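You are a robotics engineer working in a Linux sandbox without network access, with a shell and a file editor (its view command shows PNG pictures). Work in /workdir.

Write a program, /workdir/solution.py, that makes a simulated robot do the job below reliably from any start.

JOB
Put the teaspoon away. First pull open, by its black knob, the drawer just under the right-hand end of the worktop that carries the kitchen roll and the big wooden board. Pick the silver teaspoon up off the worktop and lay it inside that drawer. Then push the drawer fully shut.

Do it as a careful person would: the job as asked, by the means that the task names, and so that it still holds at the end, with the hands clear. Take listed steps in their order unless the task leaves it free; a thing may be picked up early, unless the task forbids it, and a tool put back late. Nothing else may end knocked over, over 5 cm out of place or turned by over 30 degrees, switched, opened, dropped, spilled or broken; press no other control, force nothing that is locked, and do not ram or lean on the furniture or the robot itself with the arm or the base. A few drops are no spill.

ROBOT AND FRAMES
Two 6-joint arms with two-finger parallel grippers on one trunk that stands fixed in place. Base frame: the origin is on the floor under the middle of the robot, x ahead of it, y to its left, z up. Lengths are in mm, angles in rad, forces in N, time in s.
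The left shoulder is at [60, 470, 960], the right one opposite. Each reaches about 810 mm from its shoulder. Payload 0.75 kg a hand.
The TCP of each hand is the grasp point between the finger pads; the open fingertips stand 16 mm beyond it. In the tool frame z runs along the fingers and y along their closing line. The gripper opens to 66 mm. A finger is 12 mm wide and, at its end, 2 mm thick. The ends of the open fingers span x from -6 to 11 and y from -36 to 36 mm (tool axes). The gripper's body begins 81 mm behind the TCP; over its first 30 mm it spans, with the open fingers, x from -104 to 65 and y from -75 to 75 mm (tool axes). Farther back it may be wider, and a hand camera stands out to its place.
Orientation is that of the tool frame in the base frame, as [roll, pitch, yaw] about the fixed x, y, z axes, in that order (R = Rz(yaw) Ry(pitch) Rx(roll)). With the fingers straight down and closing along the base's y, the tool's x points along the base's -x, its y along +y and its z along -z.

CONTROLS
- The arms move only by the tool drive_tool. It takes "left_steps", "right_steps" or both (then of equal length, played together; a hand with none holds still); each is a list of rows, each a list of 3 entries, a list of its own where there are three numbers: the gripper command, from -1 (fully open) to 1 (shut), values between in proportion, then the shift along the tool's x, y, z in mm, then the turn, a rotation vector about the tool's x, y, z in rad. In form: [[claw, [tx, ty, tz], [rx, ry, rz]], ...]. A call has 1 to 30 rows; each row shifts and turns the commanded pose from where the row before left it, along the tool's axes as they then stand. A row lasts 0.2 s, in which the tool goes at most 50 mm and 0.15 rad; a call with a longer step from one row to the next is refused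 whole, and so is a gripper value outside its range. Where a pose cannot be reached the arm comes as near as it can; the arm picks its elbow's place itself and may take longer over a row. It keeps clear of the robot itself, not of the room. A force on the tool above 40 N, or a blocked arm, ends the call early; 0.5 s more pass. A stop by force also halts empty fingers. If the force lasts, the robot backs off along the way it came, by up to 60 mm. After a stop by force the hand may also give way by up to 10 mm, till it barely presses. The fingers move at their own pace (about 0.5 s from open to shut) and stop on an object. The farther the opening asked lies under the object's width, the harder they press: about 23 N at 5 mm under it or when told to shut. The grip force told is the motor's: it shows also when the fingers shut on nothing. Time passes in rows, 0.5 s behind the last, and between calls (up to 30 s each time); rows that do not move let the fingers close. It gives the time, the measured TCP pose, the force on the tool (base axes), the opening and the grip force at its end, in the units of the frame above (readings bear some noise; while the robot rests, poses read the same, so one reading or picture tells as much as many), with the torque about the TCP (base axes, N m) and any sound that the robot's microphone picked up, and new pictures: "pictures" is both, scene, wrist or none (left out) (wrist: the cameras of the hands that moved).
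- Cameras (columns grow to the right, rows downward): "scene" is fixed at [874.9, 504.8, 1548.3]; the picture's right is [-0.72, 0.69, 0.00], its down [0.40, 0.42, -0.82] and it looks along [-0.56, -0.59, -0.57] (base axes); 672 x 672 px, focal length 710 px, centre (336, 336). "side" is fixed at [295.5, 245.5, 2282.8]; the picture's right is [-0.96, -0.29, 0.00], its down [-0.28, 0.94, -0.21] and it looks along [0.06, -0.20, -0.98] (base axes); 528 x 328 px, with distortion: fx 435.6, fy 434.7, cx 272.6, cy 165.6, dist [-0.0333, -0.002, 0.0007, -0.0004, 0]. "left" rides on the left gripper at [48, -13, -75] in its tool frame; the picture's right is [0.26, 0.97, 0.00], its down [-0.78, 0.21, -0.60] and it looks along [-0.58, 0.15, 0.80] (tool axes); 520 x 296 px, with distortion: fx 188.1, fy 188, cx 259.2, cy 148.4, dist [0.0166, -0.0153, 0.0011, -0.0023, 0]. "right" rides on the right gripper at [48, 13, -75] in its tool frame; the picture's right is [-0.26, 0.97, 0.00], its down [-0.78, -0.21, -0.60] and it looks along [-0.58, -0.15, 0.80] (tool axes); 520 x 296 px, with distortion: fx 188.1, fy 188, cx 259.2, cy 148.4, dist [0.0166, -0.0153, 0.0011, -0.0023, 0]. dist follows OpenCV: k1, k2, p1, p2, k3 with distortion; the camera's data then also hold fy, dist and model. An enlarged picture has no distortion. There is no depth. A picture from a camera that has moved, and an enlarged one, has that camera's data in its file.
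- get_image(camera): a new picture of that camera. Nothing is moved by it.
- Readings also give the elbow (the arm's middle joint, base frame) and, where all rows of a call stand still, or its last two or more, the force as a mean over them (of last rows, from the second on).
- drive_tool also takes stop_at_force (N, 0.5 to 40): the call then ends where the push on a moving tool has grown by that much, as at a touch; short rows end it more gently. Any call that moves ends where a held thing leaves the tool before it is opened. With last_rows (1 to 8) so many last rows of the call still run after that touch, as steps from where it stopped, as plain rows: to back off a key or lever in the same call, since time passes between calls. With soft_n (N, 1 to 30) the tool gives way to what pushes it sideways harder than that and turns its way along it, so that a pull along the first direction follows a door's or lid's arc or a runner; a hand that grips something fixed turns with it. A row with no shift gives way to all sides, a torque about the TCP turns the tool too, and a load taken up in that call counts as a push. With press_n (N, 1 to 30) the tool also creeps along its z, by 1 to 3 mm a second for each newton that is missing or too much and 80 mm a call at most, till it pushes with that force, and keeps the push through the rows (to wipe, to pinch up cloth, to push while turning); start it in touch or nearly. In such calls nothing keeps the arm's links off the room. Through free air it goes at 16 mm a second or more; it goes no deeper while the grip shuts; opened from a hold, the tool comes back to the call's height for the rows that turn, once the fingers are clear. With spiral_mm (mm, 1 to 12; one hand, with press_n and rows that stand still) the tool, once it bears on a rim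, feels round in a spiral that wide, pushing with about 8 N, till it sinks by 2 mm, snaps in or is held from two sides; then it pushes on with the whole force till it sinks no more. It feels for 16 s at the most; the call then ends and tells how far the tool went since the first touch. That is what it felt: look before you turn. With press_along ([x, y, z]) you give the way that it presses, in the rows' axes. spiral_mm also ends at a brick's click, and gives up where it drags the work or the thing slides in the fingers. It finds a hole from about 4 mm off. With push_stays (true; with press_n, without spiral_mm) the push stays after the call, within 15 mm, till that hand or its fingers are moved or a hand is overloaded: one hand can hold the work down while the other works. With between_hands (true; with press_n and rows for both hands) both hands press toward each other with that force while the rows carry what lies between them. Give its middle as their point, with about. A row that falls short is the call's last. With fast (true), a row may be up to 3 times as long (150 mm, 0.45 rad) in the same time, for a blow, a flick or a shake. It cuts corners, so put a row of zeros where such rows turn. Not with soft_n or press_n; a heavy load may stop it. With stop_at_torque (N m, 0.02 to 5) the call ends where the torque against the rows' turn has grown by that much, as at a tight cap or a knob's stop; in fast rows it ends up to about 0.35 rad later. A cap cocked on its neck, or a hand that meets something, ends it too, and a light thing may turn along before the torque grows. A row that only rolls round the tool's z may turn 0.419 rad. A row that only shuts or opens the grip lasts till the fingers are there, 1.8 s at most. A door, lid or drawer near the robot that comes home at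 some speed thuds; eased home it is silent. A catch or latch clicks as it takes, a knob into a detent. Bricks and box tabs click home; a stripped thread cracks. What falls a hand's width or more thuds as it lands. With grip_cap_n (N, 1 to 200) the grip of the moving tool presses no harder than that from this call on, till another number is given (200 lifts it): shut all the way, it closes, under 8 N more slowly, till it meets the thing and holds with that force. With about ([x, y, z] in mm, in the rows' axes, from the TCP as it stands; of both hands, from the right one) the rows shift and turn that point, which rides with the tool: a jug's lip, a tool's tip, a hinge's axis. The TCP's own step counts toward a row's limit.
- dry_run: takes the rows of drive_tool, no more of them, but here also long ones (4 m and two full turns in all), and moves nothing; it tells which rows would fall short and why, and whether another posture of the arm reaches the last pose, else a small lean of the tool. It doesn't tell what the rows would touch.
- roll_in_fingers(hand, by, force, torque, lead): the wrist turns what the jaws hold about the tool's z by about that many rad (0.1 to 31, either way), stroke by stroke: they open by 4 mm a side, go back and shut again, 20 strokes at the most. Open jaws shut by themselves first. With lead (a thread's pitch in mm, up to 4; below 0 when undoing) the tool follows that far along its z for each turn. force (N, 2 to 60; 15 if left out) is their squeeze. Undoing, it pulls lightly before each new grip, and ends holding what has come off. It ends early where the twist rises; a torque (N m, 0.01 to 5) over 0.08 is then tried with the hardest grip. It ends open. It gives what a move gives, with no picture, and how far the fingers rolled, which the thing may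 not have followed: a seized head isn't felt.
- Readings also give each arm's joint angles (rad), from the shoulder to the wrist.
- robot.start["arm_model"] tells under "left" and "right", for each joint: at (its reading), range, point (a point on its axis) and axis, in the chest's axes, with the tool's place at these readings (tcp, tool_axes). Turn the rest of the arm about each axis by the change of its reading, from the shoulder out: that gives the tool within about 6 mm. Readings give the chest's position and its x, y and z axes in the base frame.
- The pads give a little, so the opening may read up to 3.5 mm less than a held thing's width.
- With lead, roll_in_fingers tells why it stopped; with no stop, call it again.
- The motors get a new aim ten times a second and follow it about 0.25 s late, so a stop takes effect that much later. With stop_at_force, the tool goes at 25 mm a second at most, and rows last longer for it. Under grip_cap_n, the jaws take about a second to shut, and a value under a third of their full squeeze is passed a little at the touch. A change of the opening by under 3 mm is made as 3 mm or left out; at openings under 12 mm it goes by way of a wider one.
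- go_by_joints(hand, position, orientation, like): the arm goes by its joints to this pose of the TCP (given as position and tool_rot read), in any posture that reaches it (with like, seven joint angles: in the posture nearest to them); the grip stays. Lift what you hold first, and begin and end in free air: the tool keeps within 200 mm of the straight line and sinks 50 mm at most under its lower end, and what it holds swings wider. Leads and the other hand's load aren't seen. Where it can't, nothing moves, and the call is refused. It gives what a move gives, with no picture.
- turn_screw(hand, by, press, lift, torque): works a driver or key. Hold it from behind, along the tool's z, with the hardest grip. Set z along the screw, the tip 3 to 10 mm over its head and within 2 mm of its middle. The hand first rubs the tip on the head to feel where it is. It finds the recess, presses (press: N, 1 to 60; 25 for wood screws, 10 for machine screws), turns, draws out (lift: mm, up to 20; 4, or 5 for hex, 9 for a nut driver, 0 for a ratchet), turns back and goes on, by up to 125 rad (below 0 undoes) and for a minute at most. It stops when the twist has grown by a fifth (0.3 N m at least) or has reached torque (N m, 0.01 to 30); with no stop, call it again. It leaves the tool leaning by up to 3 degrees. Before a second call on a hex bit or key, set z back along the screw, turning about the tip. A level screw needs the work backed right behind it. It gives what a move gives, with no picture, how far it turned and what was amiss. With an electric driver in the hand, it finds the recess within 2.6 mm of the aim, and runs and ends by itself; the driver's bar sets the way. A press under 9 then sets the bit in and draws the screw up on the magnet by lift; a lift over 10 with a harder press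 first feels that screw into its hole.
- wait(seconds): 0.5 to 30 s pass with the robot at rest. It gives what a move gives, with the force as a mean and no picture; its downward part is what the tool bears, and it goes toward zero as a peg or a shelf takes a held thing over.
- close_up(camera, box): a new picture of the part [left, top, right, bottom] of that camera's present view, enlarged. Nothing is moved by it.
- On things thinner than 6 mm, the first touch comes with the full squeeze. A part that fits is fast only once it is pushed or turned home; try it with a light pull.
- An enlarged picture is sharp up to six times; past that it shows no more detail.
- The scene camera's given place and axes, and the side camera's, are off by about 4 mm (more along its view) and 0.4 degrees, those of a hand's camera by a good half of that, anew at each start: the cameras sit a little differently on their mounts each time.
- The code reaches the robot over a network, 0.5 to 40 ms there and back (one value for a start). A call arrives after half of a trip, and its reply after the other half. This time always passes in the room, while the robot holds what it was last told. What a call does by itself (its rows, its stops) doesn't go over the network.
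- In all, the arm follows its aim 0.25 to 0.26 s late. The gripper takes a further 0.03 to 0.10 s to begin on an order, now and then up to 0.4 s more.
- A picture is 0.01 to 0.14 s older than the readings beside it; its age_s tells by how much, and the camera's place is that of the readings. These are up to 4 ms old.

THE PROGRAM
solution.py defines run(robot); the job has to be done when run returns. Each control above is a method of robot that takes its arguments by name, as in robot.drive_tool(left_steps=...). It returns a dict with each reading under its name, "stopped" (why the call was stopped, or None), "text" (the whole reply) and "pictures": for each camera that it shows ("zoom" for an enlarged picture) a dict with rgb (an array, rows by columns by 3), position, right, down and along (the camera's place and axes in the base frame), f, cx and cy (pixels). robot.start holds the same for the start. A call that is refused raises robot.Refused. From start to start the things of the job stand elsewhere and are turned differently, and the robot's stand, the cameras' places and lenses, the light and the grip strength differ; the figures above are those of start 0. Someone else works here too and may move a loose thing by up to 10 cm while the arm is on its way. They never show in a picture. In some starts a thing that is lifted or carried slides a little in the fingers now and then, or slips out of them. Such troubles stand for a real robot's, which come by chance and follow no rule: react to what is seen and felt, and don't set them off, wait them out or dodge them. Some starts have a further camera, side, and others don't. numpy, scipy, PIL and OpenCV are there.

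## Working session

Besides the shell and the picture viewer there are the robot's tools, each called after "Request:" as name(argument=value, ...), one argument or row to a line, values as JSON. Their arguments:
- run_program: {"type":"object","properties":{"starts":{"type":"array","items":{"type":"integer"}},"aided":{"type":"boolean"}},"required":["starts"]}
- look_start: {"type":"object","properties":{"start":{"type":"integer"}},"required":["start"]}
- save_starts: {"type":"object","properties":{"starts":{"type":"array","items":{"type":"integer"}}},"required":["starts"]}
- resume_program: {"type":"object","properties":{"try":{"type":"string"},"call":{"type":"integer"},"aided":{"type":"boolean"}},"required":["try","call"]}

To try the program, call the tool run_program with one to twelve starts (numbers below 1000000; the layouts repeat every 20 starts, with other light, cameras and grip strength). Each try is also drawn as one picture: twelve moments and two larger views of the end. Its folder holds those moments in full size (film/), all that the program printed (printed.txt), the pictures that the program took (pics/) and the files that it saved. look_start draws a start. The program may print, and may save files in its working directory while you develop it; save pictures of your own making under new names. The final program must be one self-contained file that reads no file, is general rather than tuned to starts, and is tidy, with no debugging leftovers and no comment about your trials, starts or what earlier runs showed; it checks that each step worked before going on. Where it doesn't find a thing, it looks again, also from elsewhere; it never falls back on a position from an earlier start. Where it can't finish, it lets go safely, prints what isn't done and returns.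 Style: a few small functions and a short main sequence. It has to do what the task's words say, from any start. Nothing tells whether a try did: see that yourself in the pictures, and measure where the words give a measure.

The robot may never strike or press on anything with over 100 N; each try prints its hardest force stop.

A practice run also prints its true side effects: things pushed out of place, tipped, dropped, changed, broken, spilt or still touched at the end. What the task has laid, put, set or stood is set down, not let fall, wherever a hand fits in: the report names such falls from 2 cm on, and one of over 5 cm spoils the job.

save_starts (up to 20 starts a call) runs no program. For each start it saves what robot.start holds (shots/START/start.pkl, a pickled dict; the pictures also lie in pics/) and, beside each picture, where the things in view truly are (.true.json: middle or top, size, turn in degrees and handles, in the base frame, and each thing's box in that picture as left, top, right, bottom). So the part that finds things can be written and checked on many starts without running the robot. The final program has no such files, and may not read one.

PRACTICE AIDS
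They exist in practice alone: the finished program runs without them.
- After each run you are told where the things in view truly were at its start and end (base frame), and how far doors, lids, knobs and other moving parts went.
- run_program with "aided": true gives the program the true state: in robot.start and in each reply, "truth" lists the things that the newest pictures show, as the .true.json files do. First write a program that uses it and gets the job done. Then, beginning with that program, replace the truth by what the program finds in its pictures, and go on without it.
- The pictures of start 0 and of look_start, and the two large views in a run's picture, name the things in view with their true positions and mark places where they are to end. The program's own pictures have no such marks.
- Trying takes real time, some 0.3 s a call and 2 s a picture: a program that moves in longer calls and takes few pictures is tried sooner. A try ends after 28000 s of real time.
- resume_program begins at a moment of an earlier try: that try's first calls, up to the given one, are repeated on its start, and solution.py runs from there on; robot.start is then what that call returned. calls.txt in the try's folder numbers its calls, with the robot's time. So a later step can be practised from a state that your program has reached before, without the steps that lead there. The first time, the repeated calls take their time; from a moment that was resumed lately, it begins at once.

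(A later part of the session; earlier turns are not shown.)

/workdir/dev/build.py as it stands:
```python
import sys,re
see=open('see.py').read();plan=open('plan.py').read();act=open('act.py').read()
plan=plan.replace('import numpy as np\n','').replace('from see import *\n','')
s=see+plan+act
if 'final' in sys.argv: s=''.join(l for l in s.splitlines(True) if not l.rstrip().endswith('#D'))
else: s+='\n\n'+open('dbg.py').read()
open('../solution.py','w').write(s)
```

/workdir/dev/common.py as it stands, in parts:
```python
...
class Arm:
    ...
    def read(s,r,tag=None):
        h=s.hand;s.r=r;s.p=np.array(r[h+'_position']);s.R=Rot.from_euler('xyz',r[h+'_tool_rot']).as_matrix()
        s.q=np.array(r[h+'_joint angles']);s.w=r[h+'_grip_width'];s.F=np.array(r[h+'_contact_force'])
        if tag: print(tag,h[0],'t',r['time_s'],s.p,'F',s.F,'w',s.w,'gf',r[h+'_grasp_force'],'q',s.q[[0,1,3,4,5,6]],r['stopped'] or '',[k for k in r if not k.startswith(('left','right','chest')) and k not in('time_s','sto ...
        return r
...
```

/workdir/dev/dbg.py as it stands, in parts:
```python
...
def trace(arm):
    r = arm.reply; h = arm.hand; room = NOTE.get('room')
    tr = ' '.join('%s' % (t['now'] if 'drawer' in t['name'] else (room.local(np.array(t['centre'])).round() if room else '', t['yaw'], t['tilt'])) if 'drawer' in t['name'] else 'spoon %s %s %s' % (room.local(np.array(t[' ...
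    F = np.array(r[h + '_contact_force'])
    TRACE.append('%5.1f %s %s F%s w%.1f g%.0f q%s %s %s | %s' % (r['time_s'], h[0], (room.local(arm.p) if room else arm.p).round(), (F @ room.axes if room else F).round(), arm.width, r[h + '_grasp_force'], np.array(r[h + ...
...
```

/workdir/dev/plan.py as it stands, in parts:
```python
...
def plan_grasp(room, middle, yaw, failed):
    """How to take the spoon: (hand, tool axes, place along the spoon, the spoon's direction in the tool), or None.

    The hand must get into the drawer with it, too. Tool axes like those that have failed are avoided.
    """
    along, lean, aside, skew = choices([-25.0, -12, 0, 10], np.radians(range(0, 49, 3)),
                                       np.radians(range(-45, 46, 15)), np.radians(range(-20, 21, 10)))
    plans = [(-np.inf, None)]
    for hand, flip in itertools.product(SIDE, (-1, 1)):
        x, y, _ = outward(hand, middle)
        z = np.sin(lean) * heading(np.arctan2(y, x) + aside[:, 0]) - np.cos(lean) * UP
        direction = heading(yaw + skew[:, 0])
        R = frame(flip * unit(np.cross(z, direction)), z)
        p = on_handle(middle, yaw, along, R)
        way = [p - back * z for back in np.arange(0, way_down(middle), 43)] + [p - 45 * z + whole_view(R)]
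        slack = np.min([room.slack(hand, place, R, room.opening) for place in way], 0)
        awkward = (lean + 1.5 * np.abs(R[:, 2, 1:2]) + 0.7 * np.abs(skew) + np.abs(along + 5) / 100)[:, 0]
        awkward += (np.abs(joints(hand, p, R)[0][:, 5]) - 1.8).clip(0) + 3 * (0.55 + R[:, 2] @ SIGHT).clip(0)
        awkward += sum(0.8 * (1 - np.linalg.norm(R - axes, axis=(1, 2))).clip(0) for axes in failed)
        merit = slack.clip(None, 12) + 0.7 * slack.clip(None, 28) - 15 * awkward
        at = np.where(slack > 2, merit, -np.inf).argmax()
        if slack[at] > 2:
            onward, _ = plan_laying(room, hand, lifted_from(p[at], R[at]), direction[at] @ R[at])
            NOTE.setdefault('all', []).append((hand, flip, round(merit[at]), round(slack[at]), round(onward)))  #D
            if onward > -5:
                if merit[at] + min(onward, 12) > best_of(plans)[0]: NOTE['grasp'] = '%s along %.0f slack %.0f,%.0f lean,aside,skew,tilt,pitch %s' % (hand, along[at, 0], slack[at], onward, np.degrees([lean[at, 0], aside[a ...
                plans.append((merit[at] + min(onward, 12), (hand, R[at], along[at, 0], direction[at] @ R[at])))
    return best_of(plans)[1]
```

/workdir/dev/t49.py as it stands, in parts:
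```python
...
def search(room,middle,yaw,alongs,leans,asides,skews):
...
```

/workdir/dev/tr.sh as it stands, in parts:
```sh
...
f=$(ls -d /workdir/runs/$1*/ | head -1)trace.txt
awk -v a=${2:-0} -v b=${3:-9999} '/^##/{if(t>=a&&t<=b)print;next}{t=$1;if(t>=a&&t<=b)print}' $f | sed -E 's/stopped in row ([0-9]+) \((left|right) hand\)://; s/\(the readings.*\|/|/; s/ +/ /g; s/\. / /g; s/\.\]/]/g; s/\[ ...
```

```bash
cd /workdir && grep -av "^## drawer\|w30.0 g0\|w29" runs/089_start382/trace.txt | sed -E 's/ q\[[^]]*\]//; s/stopped in row ([0-9]+) \(right hand\): the force on the tool passed its limit/r\1/; s/\(the readings.*\|/|/; s/lean,aside,skew,tilt,pitch//; s/  +/ /g' | cut -c1-130 | head -75
```

```text
 80.0 l [ 200. 614. 1107.] F[ 1. 1. -0.] w66.0 g0 | 290.0 spoon 2.0 5
## scene knob 0.40 [ 3.4 299.8 785. ]
## grasp right along 10 slack 10,22 [ 0. -45. 20. -0. 0.] view -0.87
 93.0 r [ 153. 140. 1058.] F[11. 7. -7.] w66.0 g0 | 290.0 spoon [160. 147. 743.] 2.0 5
 97.5 r [172. 148. 836.] F[-2. -1. 6.] w66.0 g0 | 290.0 spoon [160. 147. 743.] 2.0 5
## hand spoon 0.88 [2. 2. 0.] 4.0 tool [-11.3 5.1 100.4]
 99.0 r [173. 150. 800.] F[-3. -1. 9.] w66.0 g0 | 290.0 spoon [160. 147. 743.] 2.0 5
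## hand spoon 0.89 [2. 0.5 0. ] -2.0 tool [-15.6 3.7 64.5]
100.4 r [156. 142. 774.] F[9. 5. 6.] w32.0 g0 | 290.0 spoon [160. 147. 743.] 2.0 5
101.2 r [149. 139. 776.] F[7. 4. 6.] w32.0 g0 | 290.0 spoon [160. 147. 743.] 2.0 5
103.7 r [149. 139. 764.] F[8. 3. 7.] w32.0 g0 | 290.0 spoon [160. 147. 743.] 2.0 5
105.5 r [148. 139. 756.] F[6. 2. 6.] w32.0 g0 | 290.0 spoon [160. 147. 743.] 2.0 5
107.2 r [147. 139. 752.] F[ 9. 5. 13.] w32.0 g0 | 290.0 spoon [160. 147. 743.] 2.0 5
108.9 r [147. 139. 752.] F[ 8. 2. 12.] w31.6 g0 | 289.9 spoon [160. 147. 743.] 2.0 5
## down [ 2.6 -0.3 3.1]
109.9 r [142. 141. 752.] F[-1. 6. 6.] w0.0 g31 | 288.4 spoon [153. 145. 749.] 8.0 88
110.6 r [142. 141. 752.] F[-1. 5. 6.] w0.0 g31 | 288.3 spoon [153. 145. 749.] 8.0 88
## grasp right along 10 slack 11,16 [ 0. -45. 10. -0. 0.] view -0.87
135.8 r [ 150. 131. 1060.] F[12. 6. -7.] w66.0 g0 | 288.3 spoon [156. 139. 743.] 1.0 13
140.3 r [167. 142. 834.] F[ 0. -1. 7.] w66.0 g0 | 288.3 spoon [156. 139. 743.] 1.0 13
## hand spoon 0.87 [0.5 3.5 0. ] 4.0 tool [-10.2 4.6 98.3]
141.7 r [166. 146. 802.] F[-2. -2. 8.] w66.0 g0 | 288.3 spoon [156. 139. 743.] 1.0 13
## hand spoon 0.85 [ 0.5 -1. 0. ] 0.0 tool [-12.1 -0.2 66.3]
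143.0 r [155. 136. 772.] F[10. 7. 5.] w32.0 g0 | 288.3 spoon [156. 139. 743.] 1.0 13
144.0 r [149. 131. 774.] F[10. 4. 2.] w32.0 g0 | 288.3 spoon [156. 139. 743.] 1.0 13
146.3 r [148. 131. 765.] F[7. 5. 6.] w32.0 g0 | 288.3 spoon [156. 139. 743.] 1.0 13
148.0 r [148. 131. 757.] F[7. 4. 7.] w32.0 g0 | 288.3 spoon [156. 139. 743.] 1.0 13
149.8 r [147. 130. 752.] F[11. 5. 14.] w31.6 g0 | 288.3 spoon [156. 139. 743.] 1.0 13
151.5 r [147. 130. 752.] F[ 8. 5. 12.] w31.6 g0 | 288.3 spoon [156. 139. 743.] 1.0 13
## down [2.4 0.8 3.1]
152.4 r [144. 133. 752.] F[ 0. 4. 11.] w0.0 g30 | 286.7 spoon [156. 139. 750.] 2.0 87
153.2 r [144. 132. 752.] F[-0. 4. 11.] w0.0 g30 | 286.7 spoon [156. 139. 750.] 2.0 88
## grasp right along 0 slack 2,11 [ 15. -45. -20. -2. 15.] view -0.71
179.6 r [ 185. 221. 1050.] F[11. 3. -7.] w66.0 g0 | 287.8 spoon [161. 133. 743.] -5.0 13
183.9 r [170. 184. 834.] F[-2. 1. 12.] w66.0 g0 | 287.8 spoon [161. 133. 743.] -5.0 13
## hand spoon 0.78 [ 5. -5.5 0. ] 0.0 tool [-20.7 -10.3 107.2]
185.4 r [157. 174. 815.] F[-6. 11. 36.] w63.6 g0 | 287.8 spoon [161. 133. 743.] -5.0 13
## hand spoon 0.65 [ 2. -1. 0.] 0.0 tool [-10.3 -22.3 85.4]
186.9 r [164. 139. 768.] F[-14. 12. 19.] w28.6 g0 | 278.3 spoon [161. 123. 743.] -5.0 13
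187.9 r [164. 138. 766.] F[-19. 12. 2.] w27.9 g0 | 275.6 spoon [161. 121. 743.] -5.0 13
189.6 r [164. 137. 766.] F[-19. 10. 11.] w28.2 g0 | 274.7 spoon [161. 120. 743.] -5.0 13
## down [-0.3 1. 18.7]
190.5 r [175. 131. 762.] F[-10. 6. 14.] w0.0 g22 | 273.3 spoon [161. 119. 743.] -5.0 13
191.3 r [175. 131. 762.] F[-9. 6. 14.] w0.0 g22 | 273.3 spoon [161. 119. 743.] -5.0 13
193.0 r [165. 134. 764.] F[-14. 1. -8.] w27.2 g0 | 273.3 spoon [161. 119. 743.] -5.0 13
194.1 r [164. 137. 770.] F[5. 4. 6.] w26.5 g0 STOP r3 at 41 N | 275.3 spoon [161. 120. 743.] -5.0 13
## grasp right along -12 slack 5,6 [ 12. -45. -10. 4. 11.] view -0.95
221.1 r [ 186. 203. 1051.] F[11. 2. -5.] w66.0 g0 | 275.3 spoon [161. 120. 743.] -5.0 13
225.6 r [157. 133. 827.] F[2. 2. 6.] w66.0 g0 | 275.3 spoon [161. 120. 743.] -5.0 13
## hand spoon 0.78 [ 6.5 -7. 0. ] 2.0 tool [-11.8 6.7 91.5]
227.0 r [154. 120. 803.] F[-3. 6. 15.] w64.9 g0 | 275.3 spoon [161. 120. 743.] -5.0 13
## hand spoon 0.71 [ 2. -1. 0.] 0.0 tool [-18.9 4.9 64.7]
228.5 r [160. 121. 786.] F[-2. 0. 1.] w30.9 g0 STOP r3 at 42 N | 275.4 spoon [161. 121. 743.] -5.0 13
232.5 r [160. 121. 786.] F[ 1. 1. 12.] w32.0 g0 | 275.3 spoon [161. 120. 743.] -5.0 13
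233.2 r [160. 121. 786.] F[ 1. 1. 11.] w32.0 g0 | 275.3 spoon [161. 120. 743.] -5.0 13
237.5 r [ 186. 201. 1037.] F[-3. -2. -8.] w32.0 g0 | 275.3 spoon [161. 120. 743.] -5.0 13
238.3 r [ 186. 201. 1038.] F[-3. -2. -8.] w32.0 g0 | 275.3 spoon [161. 120. 743.] -5.0 13
239.6 r [ 185. 202. 1078.] F[ 0. -1. -7.] w32.0 g0 | 275.3 spoon [161. 120. 743.] -5.0 13
240.7 r [ 210. 209. 1130.] F[-4. -1. -8.] w32.0 g0 | 275.3 spoon [161. 120. 743.] -5.0 13
243.2 r [ 355. 163. 1106.] F[-7. -9. 6.] w32.0 g0 | 275.3 spoon [161. 120. 743.] -5.0 13
244.7 r [ 477. 125. 1106.] F[ -1. -10. 4.] w32.0 g0 | 275.3 spoon [161. 120. 743.] -5.0 13
## grasp right along 0 slack 2,12 [ 3. 0. -20. 2. 2.] view -0.85
257.6 r [ 204. 156. 1125.] F[ 9. 6. -7.] w32.0 g0 | 275.3 spoon [161. 120. 743.] -5.0 13
259.0 r [ 176. 139. 1060.] F[10. 7. -6.] w66.0 g0 | 275.3 spoon [161. 120. 743.] -5.0 13
263.5 r [170. 152. 836.] F[-4. -2. 13.] w65.6 g0 | 275.3 spoon [161. 120. 743.] -5.0 13
## hand spoon 0.82 [ 6.5 -5.5 0. ] 2.0 tool [-24.3 -8.5 101.2]
265.0 r [159. 146. 816.] F[-8. 6. 33.] w63.6 g0 | 275.3 spoon [161. 120. 743.] -5.0 13
## hand spoon 0.80 [3.5 0.5 0. ] -2.0 tool [-16.5 -16.9 80.8]
## down [-4.1 2.2 14.1]
270.3 r [171. 117. 760.] F[-7. 3. 13.] w1.7 g31 | 267.8 spoon [163. 110. 747.] -14.0 91
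271.1 r [171. 117. 760.] F[-8. 3. 14.] w1.7 g32 | 267.8 spoon [163. 110. 747.] -14.0 91
272.2 r [178. 118. 774.] F[-16. -6. -15.] w1.7 g31 | 267.8 spoon [171. 110. 761.] -14.0 92
273.3 r [174. 116. 792.] F[-10. -8. -9.] w1.7 g30 | 267.8 spoon [168. 108. 779.] -14.0 92
## lay u 80 turn 180 slack 55 | h 0+12 in 0 turned 2 slack 4 rot 1.2
274.8 r [175. 117. 803.] F[ -9. -7. -10.] w1.7 g31 | 267.8 spoon [168. 109. 790.] -14.0 92
```

```bash
cd /workdir && python3 - <<'E'
import glob,re
import numpy as np
rows=[]
for f in sorted(glob.glob('runs/0[5-8]*_start*/trace.txt')):
    L=open(f).read().split('\n')
    empty={};push=False
    for l in L:
        if l.startswith('## stroke'): push='->0 ' in l or '->-12' in l or '130 ' in l or (lambda m:m and int(m.group(1))>int(m.group(2)))(re.search(r'(-?\d+)->(-?\d+)',l))
        m=re.search(r'^ *[\d.]+ ([lr]) .* w([\d.]+) g(\d+)',l)
        if push and m and float(m.group(2))<0.5 and int(m.group(3))>5: empty.setdefault(m.group(1),[]).append(int(m.group(3)))
    for i,l in enumerate(L):
        if l.startswith('## down'):
            m=re.search(r' ([lr]) .* w([\d.]+) g(\d+).*spoon \[([^\]]*)\] (\S+) (\d+)',L[i+2])
            if m and float(m.group(2))<1.5:
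                z=float(m.group(4).split()[2])
                rows.append((int(m.group(6))>40,float(m.group(2)),int(m.group(3)),np.median(empty.get(m.group(1),[np.nan])),z,int(m.group(6)),f.split('/')[1]))
    
n=sum(open(f).read().count('## down') for f in glob.glob('runs/0[5-8]*_start*/trace.txt'))
print(n,len(rows))
for r in sorted(rows):
    if not r[-1].startswith('086') or r[0] or r[3]==r[3]: print(*r)
E
```

```text
117 24
False 0.0 17 16.0 917.0 5 086_start345
False 0.0 17 16.0 917.0 13 086_start345
False 0.0 19 16.0 917.0 5 086_start345
False 0.0 19 16.0 917.0 5 086_start345
False 0.0 22 23.5 917.0 0 082_start335
False 0.0 22 nan 743.0 13 089_start382
False 0.0 23 26.0 917.0 18 082_start334
True 0.0 30 nan 750.0 88 089_start382
True 0.0 31 nan 749.0 88 089_start382
True 0.0 32 26.0 926.0 83 085_start338
True 1.3 33 23.0 921.0 82 086_start354
True 1.4 34 26.0 923.0 87 085_start338
```

```bash
cd /workdir && python3 - <<'E'
import glob,re
import numpy as np
rows=[]
for f in sorted(glob.glob('runs/0[4-8]*_start*/trace.txt')):
    L=open(f).read().split('\n')
    empty={};push=False;cnt=0
    for l in L:
        if l.startswith('## stroke'):
            m=re.search(r'(-?\d+)->(-?\d+)',l);push=bool(m) and int(m.group(1))>int(m.group(2));cnt=0
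        m=re.search(r'^ *[\d.]+ ([lr]) .* w([\d.]+) g(\d+)',l)
        if push and m and float(m.group(2))<0.5 and int(m.group(3))>5 and cnt<3: empty.setdefault(m.group(1),[]).append(int(m.group(3)));cnt+=1
    for i,l in enumerate(L):
        if l.startswith('## down'):
            m=re.search(r' ([lr]) .* w([\d.]+) g(\d+).*spoon \[([^\]]*)\] (\S+) (\d+)',L[i+2])
            if m and m.group(1) in empty:
                e=np.median(empty[m.group(1)]);rows.append((float(m.group(2)),int(m.group(3)),e,int(m.group(6))))
R=np.array(rows)
for lo,hi in ((0,0.7),(0.7,3),(3,10)):
    S=R[(R[:,0]>=lo)&(R[:,0]<hi)]
    print(lo,hi,len(S))
    if lo==0: print(*['%d/%d t%d;'%tuple(s[1:]) for s in S])
    else: print(' ratio',np.percentile(S[:,1]/S[:,2],[0,5,25,50,75,100]).round(2),'diff',np.percentile(S[:,1]-S[:,2],[0,5,25,50,75,100]),'empty',np.percentile(S[:,2],[0,25,50,75,100]))
E
```

```text
0 0.7 8
25/23 t11; 23/26 t18; 22/23 t0; 32/26 t83; 17/16 t5; 19/16 t5; 17/16 t13; 19/16 t5;
0.7 3 36
 ratio [1.22 1.23 1.27 1.27 1.3  1.5 ] diff [ 5.  5.  6.  7.  7. 10.] empty [16. 20. 25. 26. 26.]
3 10 51
 ratio [1.22 1.24 1.27 1.28 1.34 1.44] diff [4.  5.  6.  7.  7.5 9. ] empty [15. 20. 23. 26. 26.]
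```

```bash
cd /workdir/dev && ls && python3 build.py final && cmp ../solution.py ../runs/088_start387/solution.py && echo identical; wc ../solution.py
```

```text
a.png
a0.png
a6.png
act.py
act_v1.py
b.png
beakers.pkl
build.py
common.py
dbg.py
e1.py
e10.py
e11.py
e12.py
e13.py
e14.py
e15.py
e2.py
e3.py
e4.py
e5.py
e6.py
e7.py
e8.py
e9.py
kd.py
kdata.pkl
kin.py
lib.py
mk6.sh
mk8.py
o0.txt
o1.txt
p6.txt
plan.py
plan5.txt
plan_v1.py
s.sh
sd.py
see.py
see_v1.py
sk.pkl
sm.py
t1.py
t10.py
t11.py
t12.py
t13.py
t14.py
t15.py
t16.py
t17.py
t18.py
t19.py
t2.py
t20.py
t21.py
t22.py
t23.py
t24.py
t25.py
t26.py
t27.py
t28.py
t29.py
t3.py
t30.py
t31.py
t32.py
t33.py
t34.py
t35.py
t36.py
t37.py
t38.py
t39.py
t4.py
t40.py
t41.py
t42.py
t43.py
t44.py
t45.py
t46.py
t47.py
t48.py
t49.py
t5.py
t50.py
t6.py
t7.py
t8.py
t9.py
tr.sh
v.py
v2
v3
v4
v5
v6
variants.txt
x1.py
x2.py
x3.py
x4.py
x5.py
x6.py
x7.py
identical
  992  6142 45643 ../solution.py
```

```bash
cd /workdir/dev && cat act.py
```

```text
# ---------------------------------------------------------------- moving and looking

class Stuck(Exception):
    """A step cannot be finished; the hands are empty and clear when this is raised."""


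class Arm:
    """One arm with its latest readings."""

    def __init__(self, robot, hand):
        self.robot, self.hand, self.claw, self.has_spoon, self.parking = robot, hand, -1.0, False, None
        self.note(robot.start)

    def note(self, reply):
        self.p = np.array(reply[self.hand + "_position"])
        self.R = Rotation.from_euler("xyz", reply[self.hand + "_tool_rot"]).as_matrix()
        self.width, self.stopped = reply[self.hand + "_grip_width"], reply.get("stopped")
        self.picture, self.clicked = reply.get("pictures", {}).get(self.hand), "click" in str(reply.get("heard"))
        self.has_spoon &= "left the tool" not in str(self.stopped)
        self.reply = reply  #D
        trace(self)  #D

    def play(self, poses, start=None, **options):
        """Go through poses, one row each."""
        rows = [[self.claw, ((p - last_p) @ last_R).tolist(), turn_between(last_R, R).tolist()]
                for (last_p, last_R), (p, R) in zip([start or (self.p, self.R)] + poses, poses)]
        self.note(self.robot.drive_tool(**{self.hand + "_steps": rows}, **options))

    def move(self, p, R=None, step=25, width=None, **options):
        """Go straight to a pose, by about step a row."""
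        R = self.R if R is None else R
        self.claw = self.claw if width is None else 1 - min(width, 66) / 33
        rows = max(1, np.linalg.norm(p - self.p) / step, np.linalg.norm(turn_between(self.R, R)) / 0.1)
        self.play(between((self.p, self.R), (p, R), min(30, int(np.ceil(rows)))), **options)

    def settle(self, p, R, width=None):
        """Go to a pose, then make up for what the joints' friction held back."""
        self.move(p, R, step=15, width=width)
        if not self.stopped and np.linalg.norm(p - self.p) > 3:
            self.move(p, R, step=8)

    def grip(self, width):
        self.move(self.p, width=width)

    def press(self, way, force, rows):
        """Creep along a way, for so many rows, until the tool bears on something with this force."""
        self.play([(self.p, self.R)] * rows, press_n=force, press_along=(way @ self.R).tolist())

    def touch_down(self, level):
        """Sink until the tool bears lightly on something; True if that is at about this height."""
        last = np.inf
        while last - self.p[2] > 3 and self.p[2] > level - 20:
            last = self.p[2]
            self.press(-UP, 3, int(np.clip((last - level) / 2, 6, 30)))
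        return abs(self.p[2] - level) < 15

    def by_joints(self, p, R, retries=2):
        """Go by the joints; where no way is found, go a little of it straight and ask again."""
        try:
            self.note(self.robot.go_by_joints(hand=self.hand, position=p.tolist(),
                                              orientation=Rotation.from_matrix(R).as_euler("xyz").tolist(),
                                              like=np.insert(joints(self.hand, p, R)[0], 2, 0).tolist()))
        except self.robot.Refused:
            say('REFUSED', retries, joints(self.hand, p, R)[0])  #D
            if not retries:
                raise
            self.move(*between((self.p, self.R), (p, R), 5)[0])
            self.by_joints(p, R, retries - 1)

    def swing(self, p, R):
        """Go through free air; a wide turn is made with the arm folded."""
        now, then = (joints(self.hand, *pose)[0][0] for pose in ((self.p, self.R), (p, R)))
        if abs(then - now) > 1.2:
            self.by_joints(*folded(self.hand, (now + then) / 2))
        self.by_joints(p, R)

    def rise(self):
        self.move(*raised(self.hand, self.p, self.R))

    def park(self):
        self.swing(*folded(self.hand, self.parking))


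def set_parking(arms, waists):
    for arm, waist in zip(arms.values(), waists):
        if waist != arm.parking:
            arm.parking = waist
            arm.park()


def fixed_cameras(robot):
    return {name: pic for name, pic in robot.start["pictures"].items() if name not in SIDE}


def view(robot, camera, pic, middle, half):
    """An enlarged picture of what lies within half of middle, from the camera that took pic; None if out of view."""
    centre, radius = project(pic, middle), half * pic["f"] / np.linalg.norm(middle - pic["position"])
    low, high = np.clip([centre - radius, centre + radius], 0, pic["rgb"].shape[1::-1])
    if not (high - low > 30).all():
        return None
    keep(camera, zoomed := robot.close_up(camera=camera, box=[int(edge) for edge in (*low, *high)])["pictures"]["zoom"]); return zoomed  #D
    return robot.close_up(camera=camera, box=[int(edge) for edge in (*low, *high)])["pictures"]["zoom"]


def see_knob(robot, room, guess, reach):
    """The knob's place as the fixed camera sees it, or None."""
    pic = view(robot, room.camera, fixed_cameras(robot)[room.camera], guess, 110)
    score, place = find_knob(pic, guess, room.n, reach) if pic else (0, None)
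    say('scene knob %.2f' % score, pic and room.local(at_height(pic, place, KNOB_Z)).round(1))  #D
    return at_height(pic, place, KNOB_Z) if score > 0.25 else None


def rough_rooms(robot, arms):
    """The room as one fixed camera after another finds it, with the arms folded one way after another."""
    for waist, camera in itertools.product((-0.8, -1.8, 0.0), sorted(fixed_cameras(robot))):
        set_parking(arms, (waist, waist))
        pic = robot.get_image(camera=camera)["pictures"][camera]
        keep(camera, pic)  #D
        found = find_worktop(pic)
        if found:
            room = Room(*found)
            room.beaker = find_beaker(pic, room)
            yield room


def survey(robot, arms):
    """Find the worktop, the knob under its right-hand end and the fixed camera that has the freest view of them."""
    for arm in arms.values():
        arm.rise()
    for room in rough_rooms(robot, arms):
        plans = {camera: [plan_parking(room, hand, pic["position"]) for hand in arms]
                 for camera, pic in sorted(fixed_cameras(robot).items())}
        if FIXED: plans = {FIXED: plans[FIXED]}  #D
        for room.camera in sorted(plans, key=lambda camera: -min(100, min(plans[camera])[0])):
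            say('camera', room.camera, np.round(plans[room.camera], 1).ravel())  #D
            set_parking(arms, [waist for _, waist in plans[room.camera]])
            knob = see_knob(robot, room, room.place(0, 0, KNOB_Z), 18)
            if knob is not None:
                room.origin = knob * (1, 1, 0)
                NOTE['room'] = room  #D
                return room
    raise Stuck("I cannot find the drawer")


# ---------------------------------------------------------------- the drawer

def measure_opening(robot, room):
    """Update the opening from the knob's place along its track; True if the knob was seen."""
    for opening in sorted([room.opening, *range(0, 321, 40)], key=lambda opening: abs(opening - room.opening)):
        knob = see_knob(robot, room, room.place(0, opening, KNOB_Z), 25)
        if knob is not None and abs(room.local(knob)[0]) < 10:
            room.opening = room.local(knob)[1]
            return True
    return False


def strokes(room, goal, spots):
    """Plans for one stroke after another; a hand that got nowhere gives way to the other."""
    hands = list(SIDE)
    for _ in range(9):
        plan = plan_stroke(room, goal, spots, hands) or plan_stroke(room, goal, spots, SIDE)
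        if not plan:
            return
        say('stroke', NOTE['stroke'])  #D
        opening = room.opening
        yield plan
        hands = [hand for hand in SIDE if hand != plan[0] or abs(room.opening - opening) > FREE]


def come_before(arm, p, R, width):
    before, above = way_in(arm.hand, p, R)
    arm.swing(above, R)
    arm.move(before, R, width=width)
    arm.move(before, R, pictures="wrist")


def back_away(arm):
    (before, above), R = way_in(arm.hand, arm.p, arm.R), arm.R
    arm.move(before, R, step=15)
    arm.move(above, R)
    arm.park()


def look_at_knob(arm, room, guess, reach):
    """The knob's place as the hand camera sees it, or None."""
    keep(arm.hand, arm.picture)  #D
    for reach, step in ((reach, 6), (6, 2)):
        depths = np.arange(-reach, reach + 1, step)
        score, guess = find_knob(arm.picture, guess, room.n, reach, depths, np.linspace(-0.11, 0.11, 5))
    say('hand knob %.2f' % score, room.local(guess).round(1), 'tool', ((guess - arm.p) @ arm.R).round(1))  #D
    return guess if score > 0.28 else None


def holds_knob(arm):
    return 20 < arm.width < 34


def take_knob(arm, room, R):
    """Home in on the knob with the hand camera, touch the drawer's front and close; True if the knob is held."""
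    knob, sightings = room.place(0, room.opening, KNOB_Z), 0
    for _ in range(8):
        seen = look_at_knob(arm, room, knob, 18 if sightings else 54)
        if seen is None:
            arm.move(arm.p + R @ (10, 0, -20), R, step=8, pictures="wrist")
            continue
        knob, sightings = seen, sightings + 1
        grasp = around_knob(room, knob, R)
        if (np.abs((grasp - arm.p) @ room.axes) < (2.5, 22, 3)).all() or sightings == 5:
            break
        arm.move(grasp + (30 if sightings == 1 else 16) * room.n, R, step=8, pictures="wrist")
    if seen is None:
        return False
    arm.press(-room.n, 5, int(np.clip((arm.p - grasp) @ room.n / 2.5 + 3, 4, 16)))
    arm.grip(0)
    say('held', arm.width, 'tool', ((knob - arm.p) @ arm.R).round(1))  #D
    return holds_knob(arm)


def tug(arm, room, effort):
    """Lean back from the held knob; if the catch still holds, flick the wrist and draw the arm in."""
    base, p, R = shoulder(arm.hand), arm.p, arm.R
    knob, out = p + R @ FINGERTIP - FRONT * room.n, outward(arm.hand, p)
    sideways = np.cross(out, room.n)[2]

    def pose(waist, wrist, draw):
        swing, flick = turned(waist * sideways * UP), turned(-wrist * abs(sideways) * R[:, 1])
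        return base + swing @ (knob + flick @ (p - knob) - draw * out - base), swing @ flick @ R

    within_limit = [w for w in np.arange(-0.2, 0, 0.01) if joints(arm.hand, *pose(0, w, 0))[0][1] < HIGH[1] - 0.015]
    lean = [pose(0.085 * min(1, row / 3), min(within_limit, default=0) * row / 5, 0) for row in range(1, 6)]
    arm.play(lean)
    say('lean %.2f' % min(within_limit, default=0), ((arm.p - p) @ room.n).round(1))  #D
    if not arm.stopped and (arm.p - p) @ room.n < FREE:
        gentle = np.array([(0.1, 0, 0), (0.12, 0.2, 12 - 20 * out @ room.n)])
        harder = np.array([(0.06, 0.15, 25 * abs(sideways)), (0.1, 0.05, 12 + 16 * abs(sideways))])
        arm.play([pose(*row) for row in gentle + effort * harder], start=lean[-1], fast=True)
        say('tug', effort, ((arm.p - p) @ room.n).round(1))  #D


def follow_through(arm, room):
    """Draw on at once after a tug that was cut short. The hand turns with the waist, or it would push back first."""
    reach, shift = (arm.p - shoulder(arm.hand)) * (1, 1, 0), 60 * room.n
    arm.play([(arm.p + shift, turned(np.cross(reach, shift) / (reach @ reach)) @ arm.R)] * 3, fast=True)


def pull(arm, room, R, goal):
    """Take the knob and draw it out to the goal; where the catch holds, take it anew and tug harder."""
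    def opening():
        return (arm.p - shut) @ room.n

    shut = None
    for effort in (0, 1, 1, 1):
        if not take_knob(arm, room, R):
            return
        if shut is None:
            shut = arm.p - room.opening * room.n
        if opening() < FREE:
            tug(arm, room, effort)
            if arm.stopped and holds_knob(arm) and opening() > 6:
                follow_through(arm, room)
                say('follow', opening().round(1))  #D
        if holds_knob(arm) and opening() > FREE:
            for _ in range(3):
                arm.move(arm.p + (goal - opening()) * room.n, R, step=12, soft_n=8)
                room.opening = opening()
                say('pull', room.opening.round(1))  #D
                if not (arm.stopped and holds_knob(arm)):
                    break
            return
        arm.grip(54)
        arm.move(shut + (room.opening + 35) * room.n, R, step=12, pictures="wrist")


def open_drawer(robot, arms, room):
    goal = widest_opening(room)
    for hand, spot, R, reach in strokes(room, goal, [0]):
        arm = arms[hand]
        come_before(arm, on_front(room, spot, room.opening, R), R, 54)
        pull(arm, room, R, reach)
        arm.grip(54)
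        back_away(arm)
        measure_opening(robot, room)
        if room.opening > min(goal - 15, 255):
            return
    if room.opening < 215:
        raise Stuck("the drawer did not open far enough")


def push_home(arm, room, R):
    """Ease the drawer in until its catch clicks, then press it home."""
    for force in (15, 15, 22, 28, 28):
        if not arm.clicked:
            arm.move(arm.p - 40 * room.n, R, step=1, stop_at_force=force)
            say('home', force, arm.clicked)  #D
    arm.press(-room.n, 10, 8)
    say('home pressed')  #D


def shut_drawer(robot, arms, room):
    for hand, spot, R, reach in strokes(room, PAST_SHUT, [-130, 130]):
        arm = arms[hand]
        come_before(arm, on_front(room, spot, room.opening, R), R, 0)
        arm.move(on_front(room, spot, room.opening + 25, R), R, step=12)
        arm.move(on_front(room, spot, max(reach, 30), R), R, step=12)
        if reach == PAST_SHUT:
            push_home(arm, room, R)
        room.opening = max(reach, 0)
        back_away(arm)
        if measure_opening(robot, room) and room.opening < 1.5:
            return
    raise Stuck("I cannot see the drawer fully shut")


# ---------------------------------------------------------------- the spoon

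def see_spoon(robot, arms, room, camera):
    """The spoon's middle and yaw on the worktop as this camera sees it, or None."""
    if camera in arms:
        arms[camera].swing(*lookout(camera, room.place(60, -130, TOP)))
    pic = robot.get_image(camera=camera)["pictures"][camera]
    keep(camera, pic)  #D
    best = NO_MATCH
    for u, n in ((-20, -90), (180, -90), (-20, -280), (180, -280)):
        zoomed = best[0] < 0.65 and view(robot, camera, pic, room.place(u, n, TOP), 190)
        if zoomed:
            best = best_of([best, find_spoon(zoomed, room.place(u, n, TOP), 145, allowed=room.on_stone)])
    if camera in arms:
        arms[camera].park()
    else:
        room.beaker = find_beaker(pic, room)
    say(camera, 'spoon %.2f' % best[0], best[0] and room.local(best[1]).round()[:2], best[0] and np.degrees(best[2]).round())  #D
    return best[1:] if best[0] > 0.38 else None


def look_at_spoon(arm, middle, yaw, reach):
    """The spoon's middle and yaw from the hand camera, or None if it is not about there."""
    pic = view(arm.robot, arm.hand, arm.picture, middle, 110)
    score, *found = find_spoon(pic, middle, reach, yaw + np.radians(range(-12, 13, 2))) if pic else NO_MATCH
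    say('hand spoon %.2f' % score, score and (found[0] - middle).round(1), score and np.degrees(found[1] - yaw).round(), 'tool', score and ((found[0] - arm.p) @ arm.R).round(1))  #D
    return found if score > 0.3 else None


def drawer_views(robot, room):
    return [view(robot, camera, pic, room.gap_middle(), 250) for camera, pic in fixed_cameras(robot).items()]


def spoon_in_drawer(robot, room, before):
    """The middle and yaw of a spoon in the drawer that was not there in the pictures before, or None."""
    matches = [NO_MATCH]
    for old, now in zip(before, drawer_views(robot, room)):
        def is_new(points):
            return room.in_gap(points, -60) & (sample(now, points, changes(old, now))[0] > 0)

        if old and now:
            matches.append(find_spoon(now, room.gap_middle(), 240, allowed=is_new))
            match = matches[-1]; say('drawer spoon %.2f' % match[0], match[0] and room.local(match[1]).round()[:2], match[0] and np.degrees(match[2]).round())  #D
    score, *found = best_of(matches)
    return found if score > 0.3 else None


def carry(arm, way):
    """Take the spoon through these poses; False as soon as the robot tells that it has left the fingers.

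    The opening does not show this: held by its flat sides, the handle can read as nothing.
    """
    for pose in way:
        if arm.has_spoon:
            arm.settle(*pose)
    return arm.has_spoon


def close_on_spoon(arm, middle, yaw, R, along):
    """Home in on the handle with the hand camera, touch down around it and close."""
    for back, reach in ((75, 45), (45, 18)):
        arm.move(on_handle(middle, yaw, along, R, back) + whole_view(R), R, step=12, pictures="wrist")
        found = look_at_spoon(arm, middle, yaw, reach)
        if not found:
            return
        middle, yaw = found
    grasp = on_handle(middle, yaw, along, R)
    arm.settle(grasp + 22 * UP, R, width=32)
    if arm.touch_down(grasp[2]):
        say('down', ((grasp - arm.p) @ arm.R + SPOON_IN_HAND).round(1))  #D
        arm.move(arm.p + R[:, 2] * 13 * abs(R[2, 1]), width=0)  # the lower finger of a tilted hand stays down
        arm.grip(0)
        arm.has_spoon = arm.width > 0.7


def pick_spoon(arm, middle, yaw, R, along):
    """Take the spoon and lift it, or else go back the way the hand came; True if the spoon is held."""
    far = on_handle(middle, yaw, along, R, way_down(middle))
    arm.swing(*raised(arm.hand, far, R))
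    arm.move(far, R, width=66)
    close_on_spoon(arm, middle, yaw, R, along)
    if carry(arm, [lifted_from(arm.p, R)]):
        return True
    arm.grip(max(30, arm.width))
    arm.move(far, R, step=15)
    return False


def lay_spoon(arm, room, direction):
    """Bring the held spoon to rest on the drawer's floor, or else back where it was; True if it is laid."""
    start = arm.p, arm.R
    *way, (rest, R) = plan_laying(room, arm.hand, start, direction)[1]
    say('lay', NOTE['lay'])  #D
    carry(arm, way)
    for shift in np.outer((0, 20, -20), room.n):
        if carry(arm, [(way[-1][0] + shift, R), (rest + shift + 25 * UP, R)]) and arm.touch_down(rest[2]):
            say('touch', ((arm.p - rest) @ room.axes).round(1))  #D
            return arm.has_spoon
    if carry(arm, way[::-1] + [start]):
        arm.touch_down(start[0][2] - 30)
    return False


def let_go(arm):
    """Open the fingers, rise clear of drawer and worktop, and park."""
    arm.grip(max(30, arm.width))
    arm.has_spoon = False
    arm.move(np.r_[arm.p[:2], max(arm.p[2] + 40, TOP + 70)], step=10)
    arm.rise()
    arm.park()


def stow_spoon(robot, arms, room):
    """Lay the spoon in the drawer; one that slips from the fingers is taken up again from where it fell."""
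    best, other = room.camera, max(fixed_cameras(robot), key=lambda camera: camera != room.camera)
    nearer = min(SIDE, key=lambda hand: np.linalg.norm(room.place(60, -130, TOP) - shoulder(hand)))
    before, fallen, failed, trouble = drawer_views(robot, room), None, [], "I cannot find the spoon"
    cameras = (best, best, other, nearer, best, other, nearer, best)
    cameras = CAMS or cameras  #D
    if BEFORE: before = BEFORE; fallen = spoon_in_drawer(robot, room, before)  #D
    for camera in cameras:
        found = fallen or see_spoon(robot, arms, room, camera)
        if not found:
            continue
        failed = [(middle, axes) for middle, axes in failed if np.linalg.norm(middle - found[0]) < 25]
        if FLIP and not failed: failed.append((found[0], plan_grasp(room, *found, [])[1]))  #D
        plan, trouble = plan_grasp(room, *found, [axes for _, axes in failed]), "the spoon is out of reach"
        if not plan:
            continue
        say('grasp', NOTE['grasp'], 'view %.2f' % (plan[1][2] @ SIGHT))  #D
        hand, R, along, direction = plan
        lifted = pick_spoon(arms[hand], *found, R, along)
        laid = lifted and lay_spoon(arms[hand], room, direction)
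        trouble = None if lifted and room.in_gap(arms[hand].p) else "I could not bring the spoon into the drawer"
        let_go(arms[hand])
        fallen = spoon_in_drawer(robot, room, before)
        if laid and fallen:
            return
        failed.append((found[0], R))
    if fallen:
        print("Not done: setting the spoon down. It slipped and fell into the drawer, and I cannot take it up again.")
    elif trouble:
        raise Stuck(trouble)
    else:
        print("The spoon left the fingers over the drawer and is not on the worktop, but I cannot see it inside.")


def run(robot):
    arms = {hand: Arm(robot, hand) for hand in SIDE}
    to_do = ["opening the drawer", "laying the spoon in the drawer", "shutting the drawer"]
    try:
        room = survey(robot, arms)
        for step in (open_drawer, stow_spoon, shut_drawer):
            step(robot, arms, room)
            to_do.pop(0)
    except (Stuck, robot.Refused) as reason:
        print(f"Not done: {', '.join(to_do)} ({reason}).")
    finally:  #D
        finish()  #D
```

```bash
cd /workdir/dev && cmp ../solution.py ../runs/088_start387/solution.py && echo identical; ls ../runs | tail -30; cat mk8.py; cat build.py; cat s.sh
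```

```text
identical
085_start342
085_start356
085_start357
085_start363
086_start333
086_start343
086_start345
086_start354
086_start357
087_start368
087_start369
087_start370
087_start371
087_start372
087_start373
087_start374
087_start375
087_start376
087_start377
088_start378
088_start379
088_start380
088_start381
088_start382
088_start383
088_start384
088_start385
088_start386
088_start387
089_start382
import sys,json,base64,subprocess
run,names,knob=sys.argv[1],sys.argv[2].split(','),sys.argv[3]
subprocess.run(['python3','build.py'])
pics=[(json.load(open(f'/workdir/runs/{run}/pics/{n}.json')),base64.b64encode(open(f'/workdir/runs/{run}/pics/{n}.png','rb').read()).decode()) for n in names if n]
open('../solution.py','a').write(f'''
PICS = {pics!r}
def run(robot):
    global BEFORE
    import base64
    def un(meta, data):
        pic = {{k: np.array(v) if isinstance(v, list) else v for k, v in meta.items()}}
        pic['rgb'] = cv2.imdecode(np.frombuffer(base64.b64decode(data), np.uint8), 1)[..., ::-1].copy()
        return pic
    robot.start['pictures'] = {{c: robot.get_image(camera=c)['pictures'][c] for c in ('scene', 'side')}}
    BEFORE = [un(*p) for p in PICS] or None
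    arms = {{hand: Arm(robot, hand) for hand in SIDE}}
    for arm in arms.values(): arm.parking = -0.8
    room = Room(np.array([{knob}, 785.]), np.array([-0.7071, 0.7071, 0])); room.camera = 'scene'; room.opening = 280
    NOTE['room'] = room
    try:
        measure_opening(robot, room)
        room.beaker = find_beaker(robot.start['pictures']['side'], room)
        stow_spoon(robot, arms, room)
    except Stuck as e: print(e)
    finally: finish()
''')
import sys,re
see=open('see.py').read();plan=open('plan.py').read();act=open('act.py').read()
plan=plan.replace('import numpy as np\n','').replace('from see import *\n','')
s=see+plan+act
if 'final' in sys.argv: s=''.join(l for l in s.splitlines(True) if not l.rstrip().endswith('#D'))
else: s+='\n\n'+open('dbg.py').read()
open('../solution.py','w').write(s)
python3 /workdir/dev/sm.py $1 | sed -E 's/(sk 0\.[01][0-9] \[[^|]*\| ){2,}/sk-- | /g; s/ slack /s/g; s/grasp right along/gr/; s/ \| h / h/; s/ in / i/; s/ turned / t/; s/ spoon / /g; s/\] F\[[^]]*\]/]/g; s/ \| /|/g' | cut -c1-${2:-1000} | grep .
```

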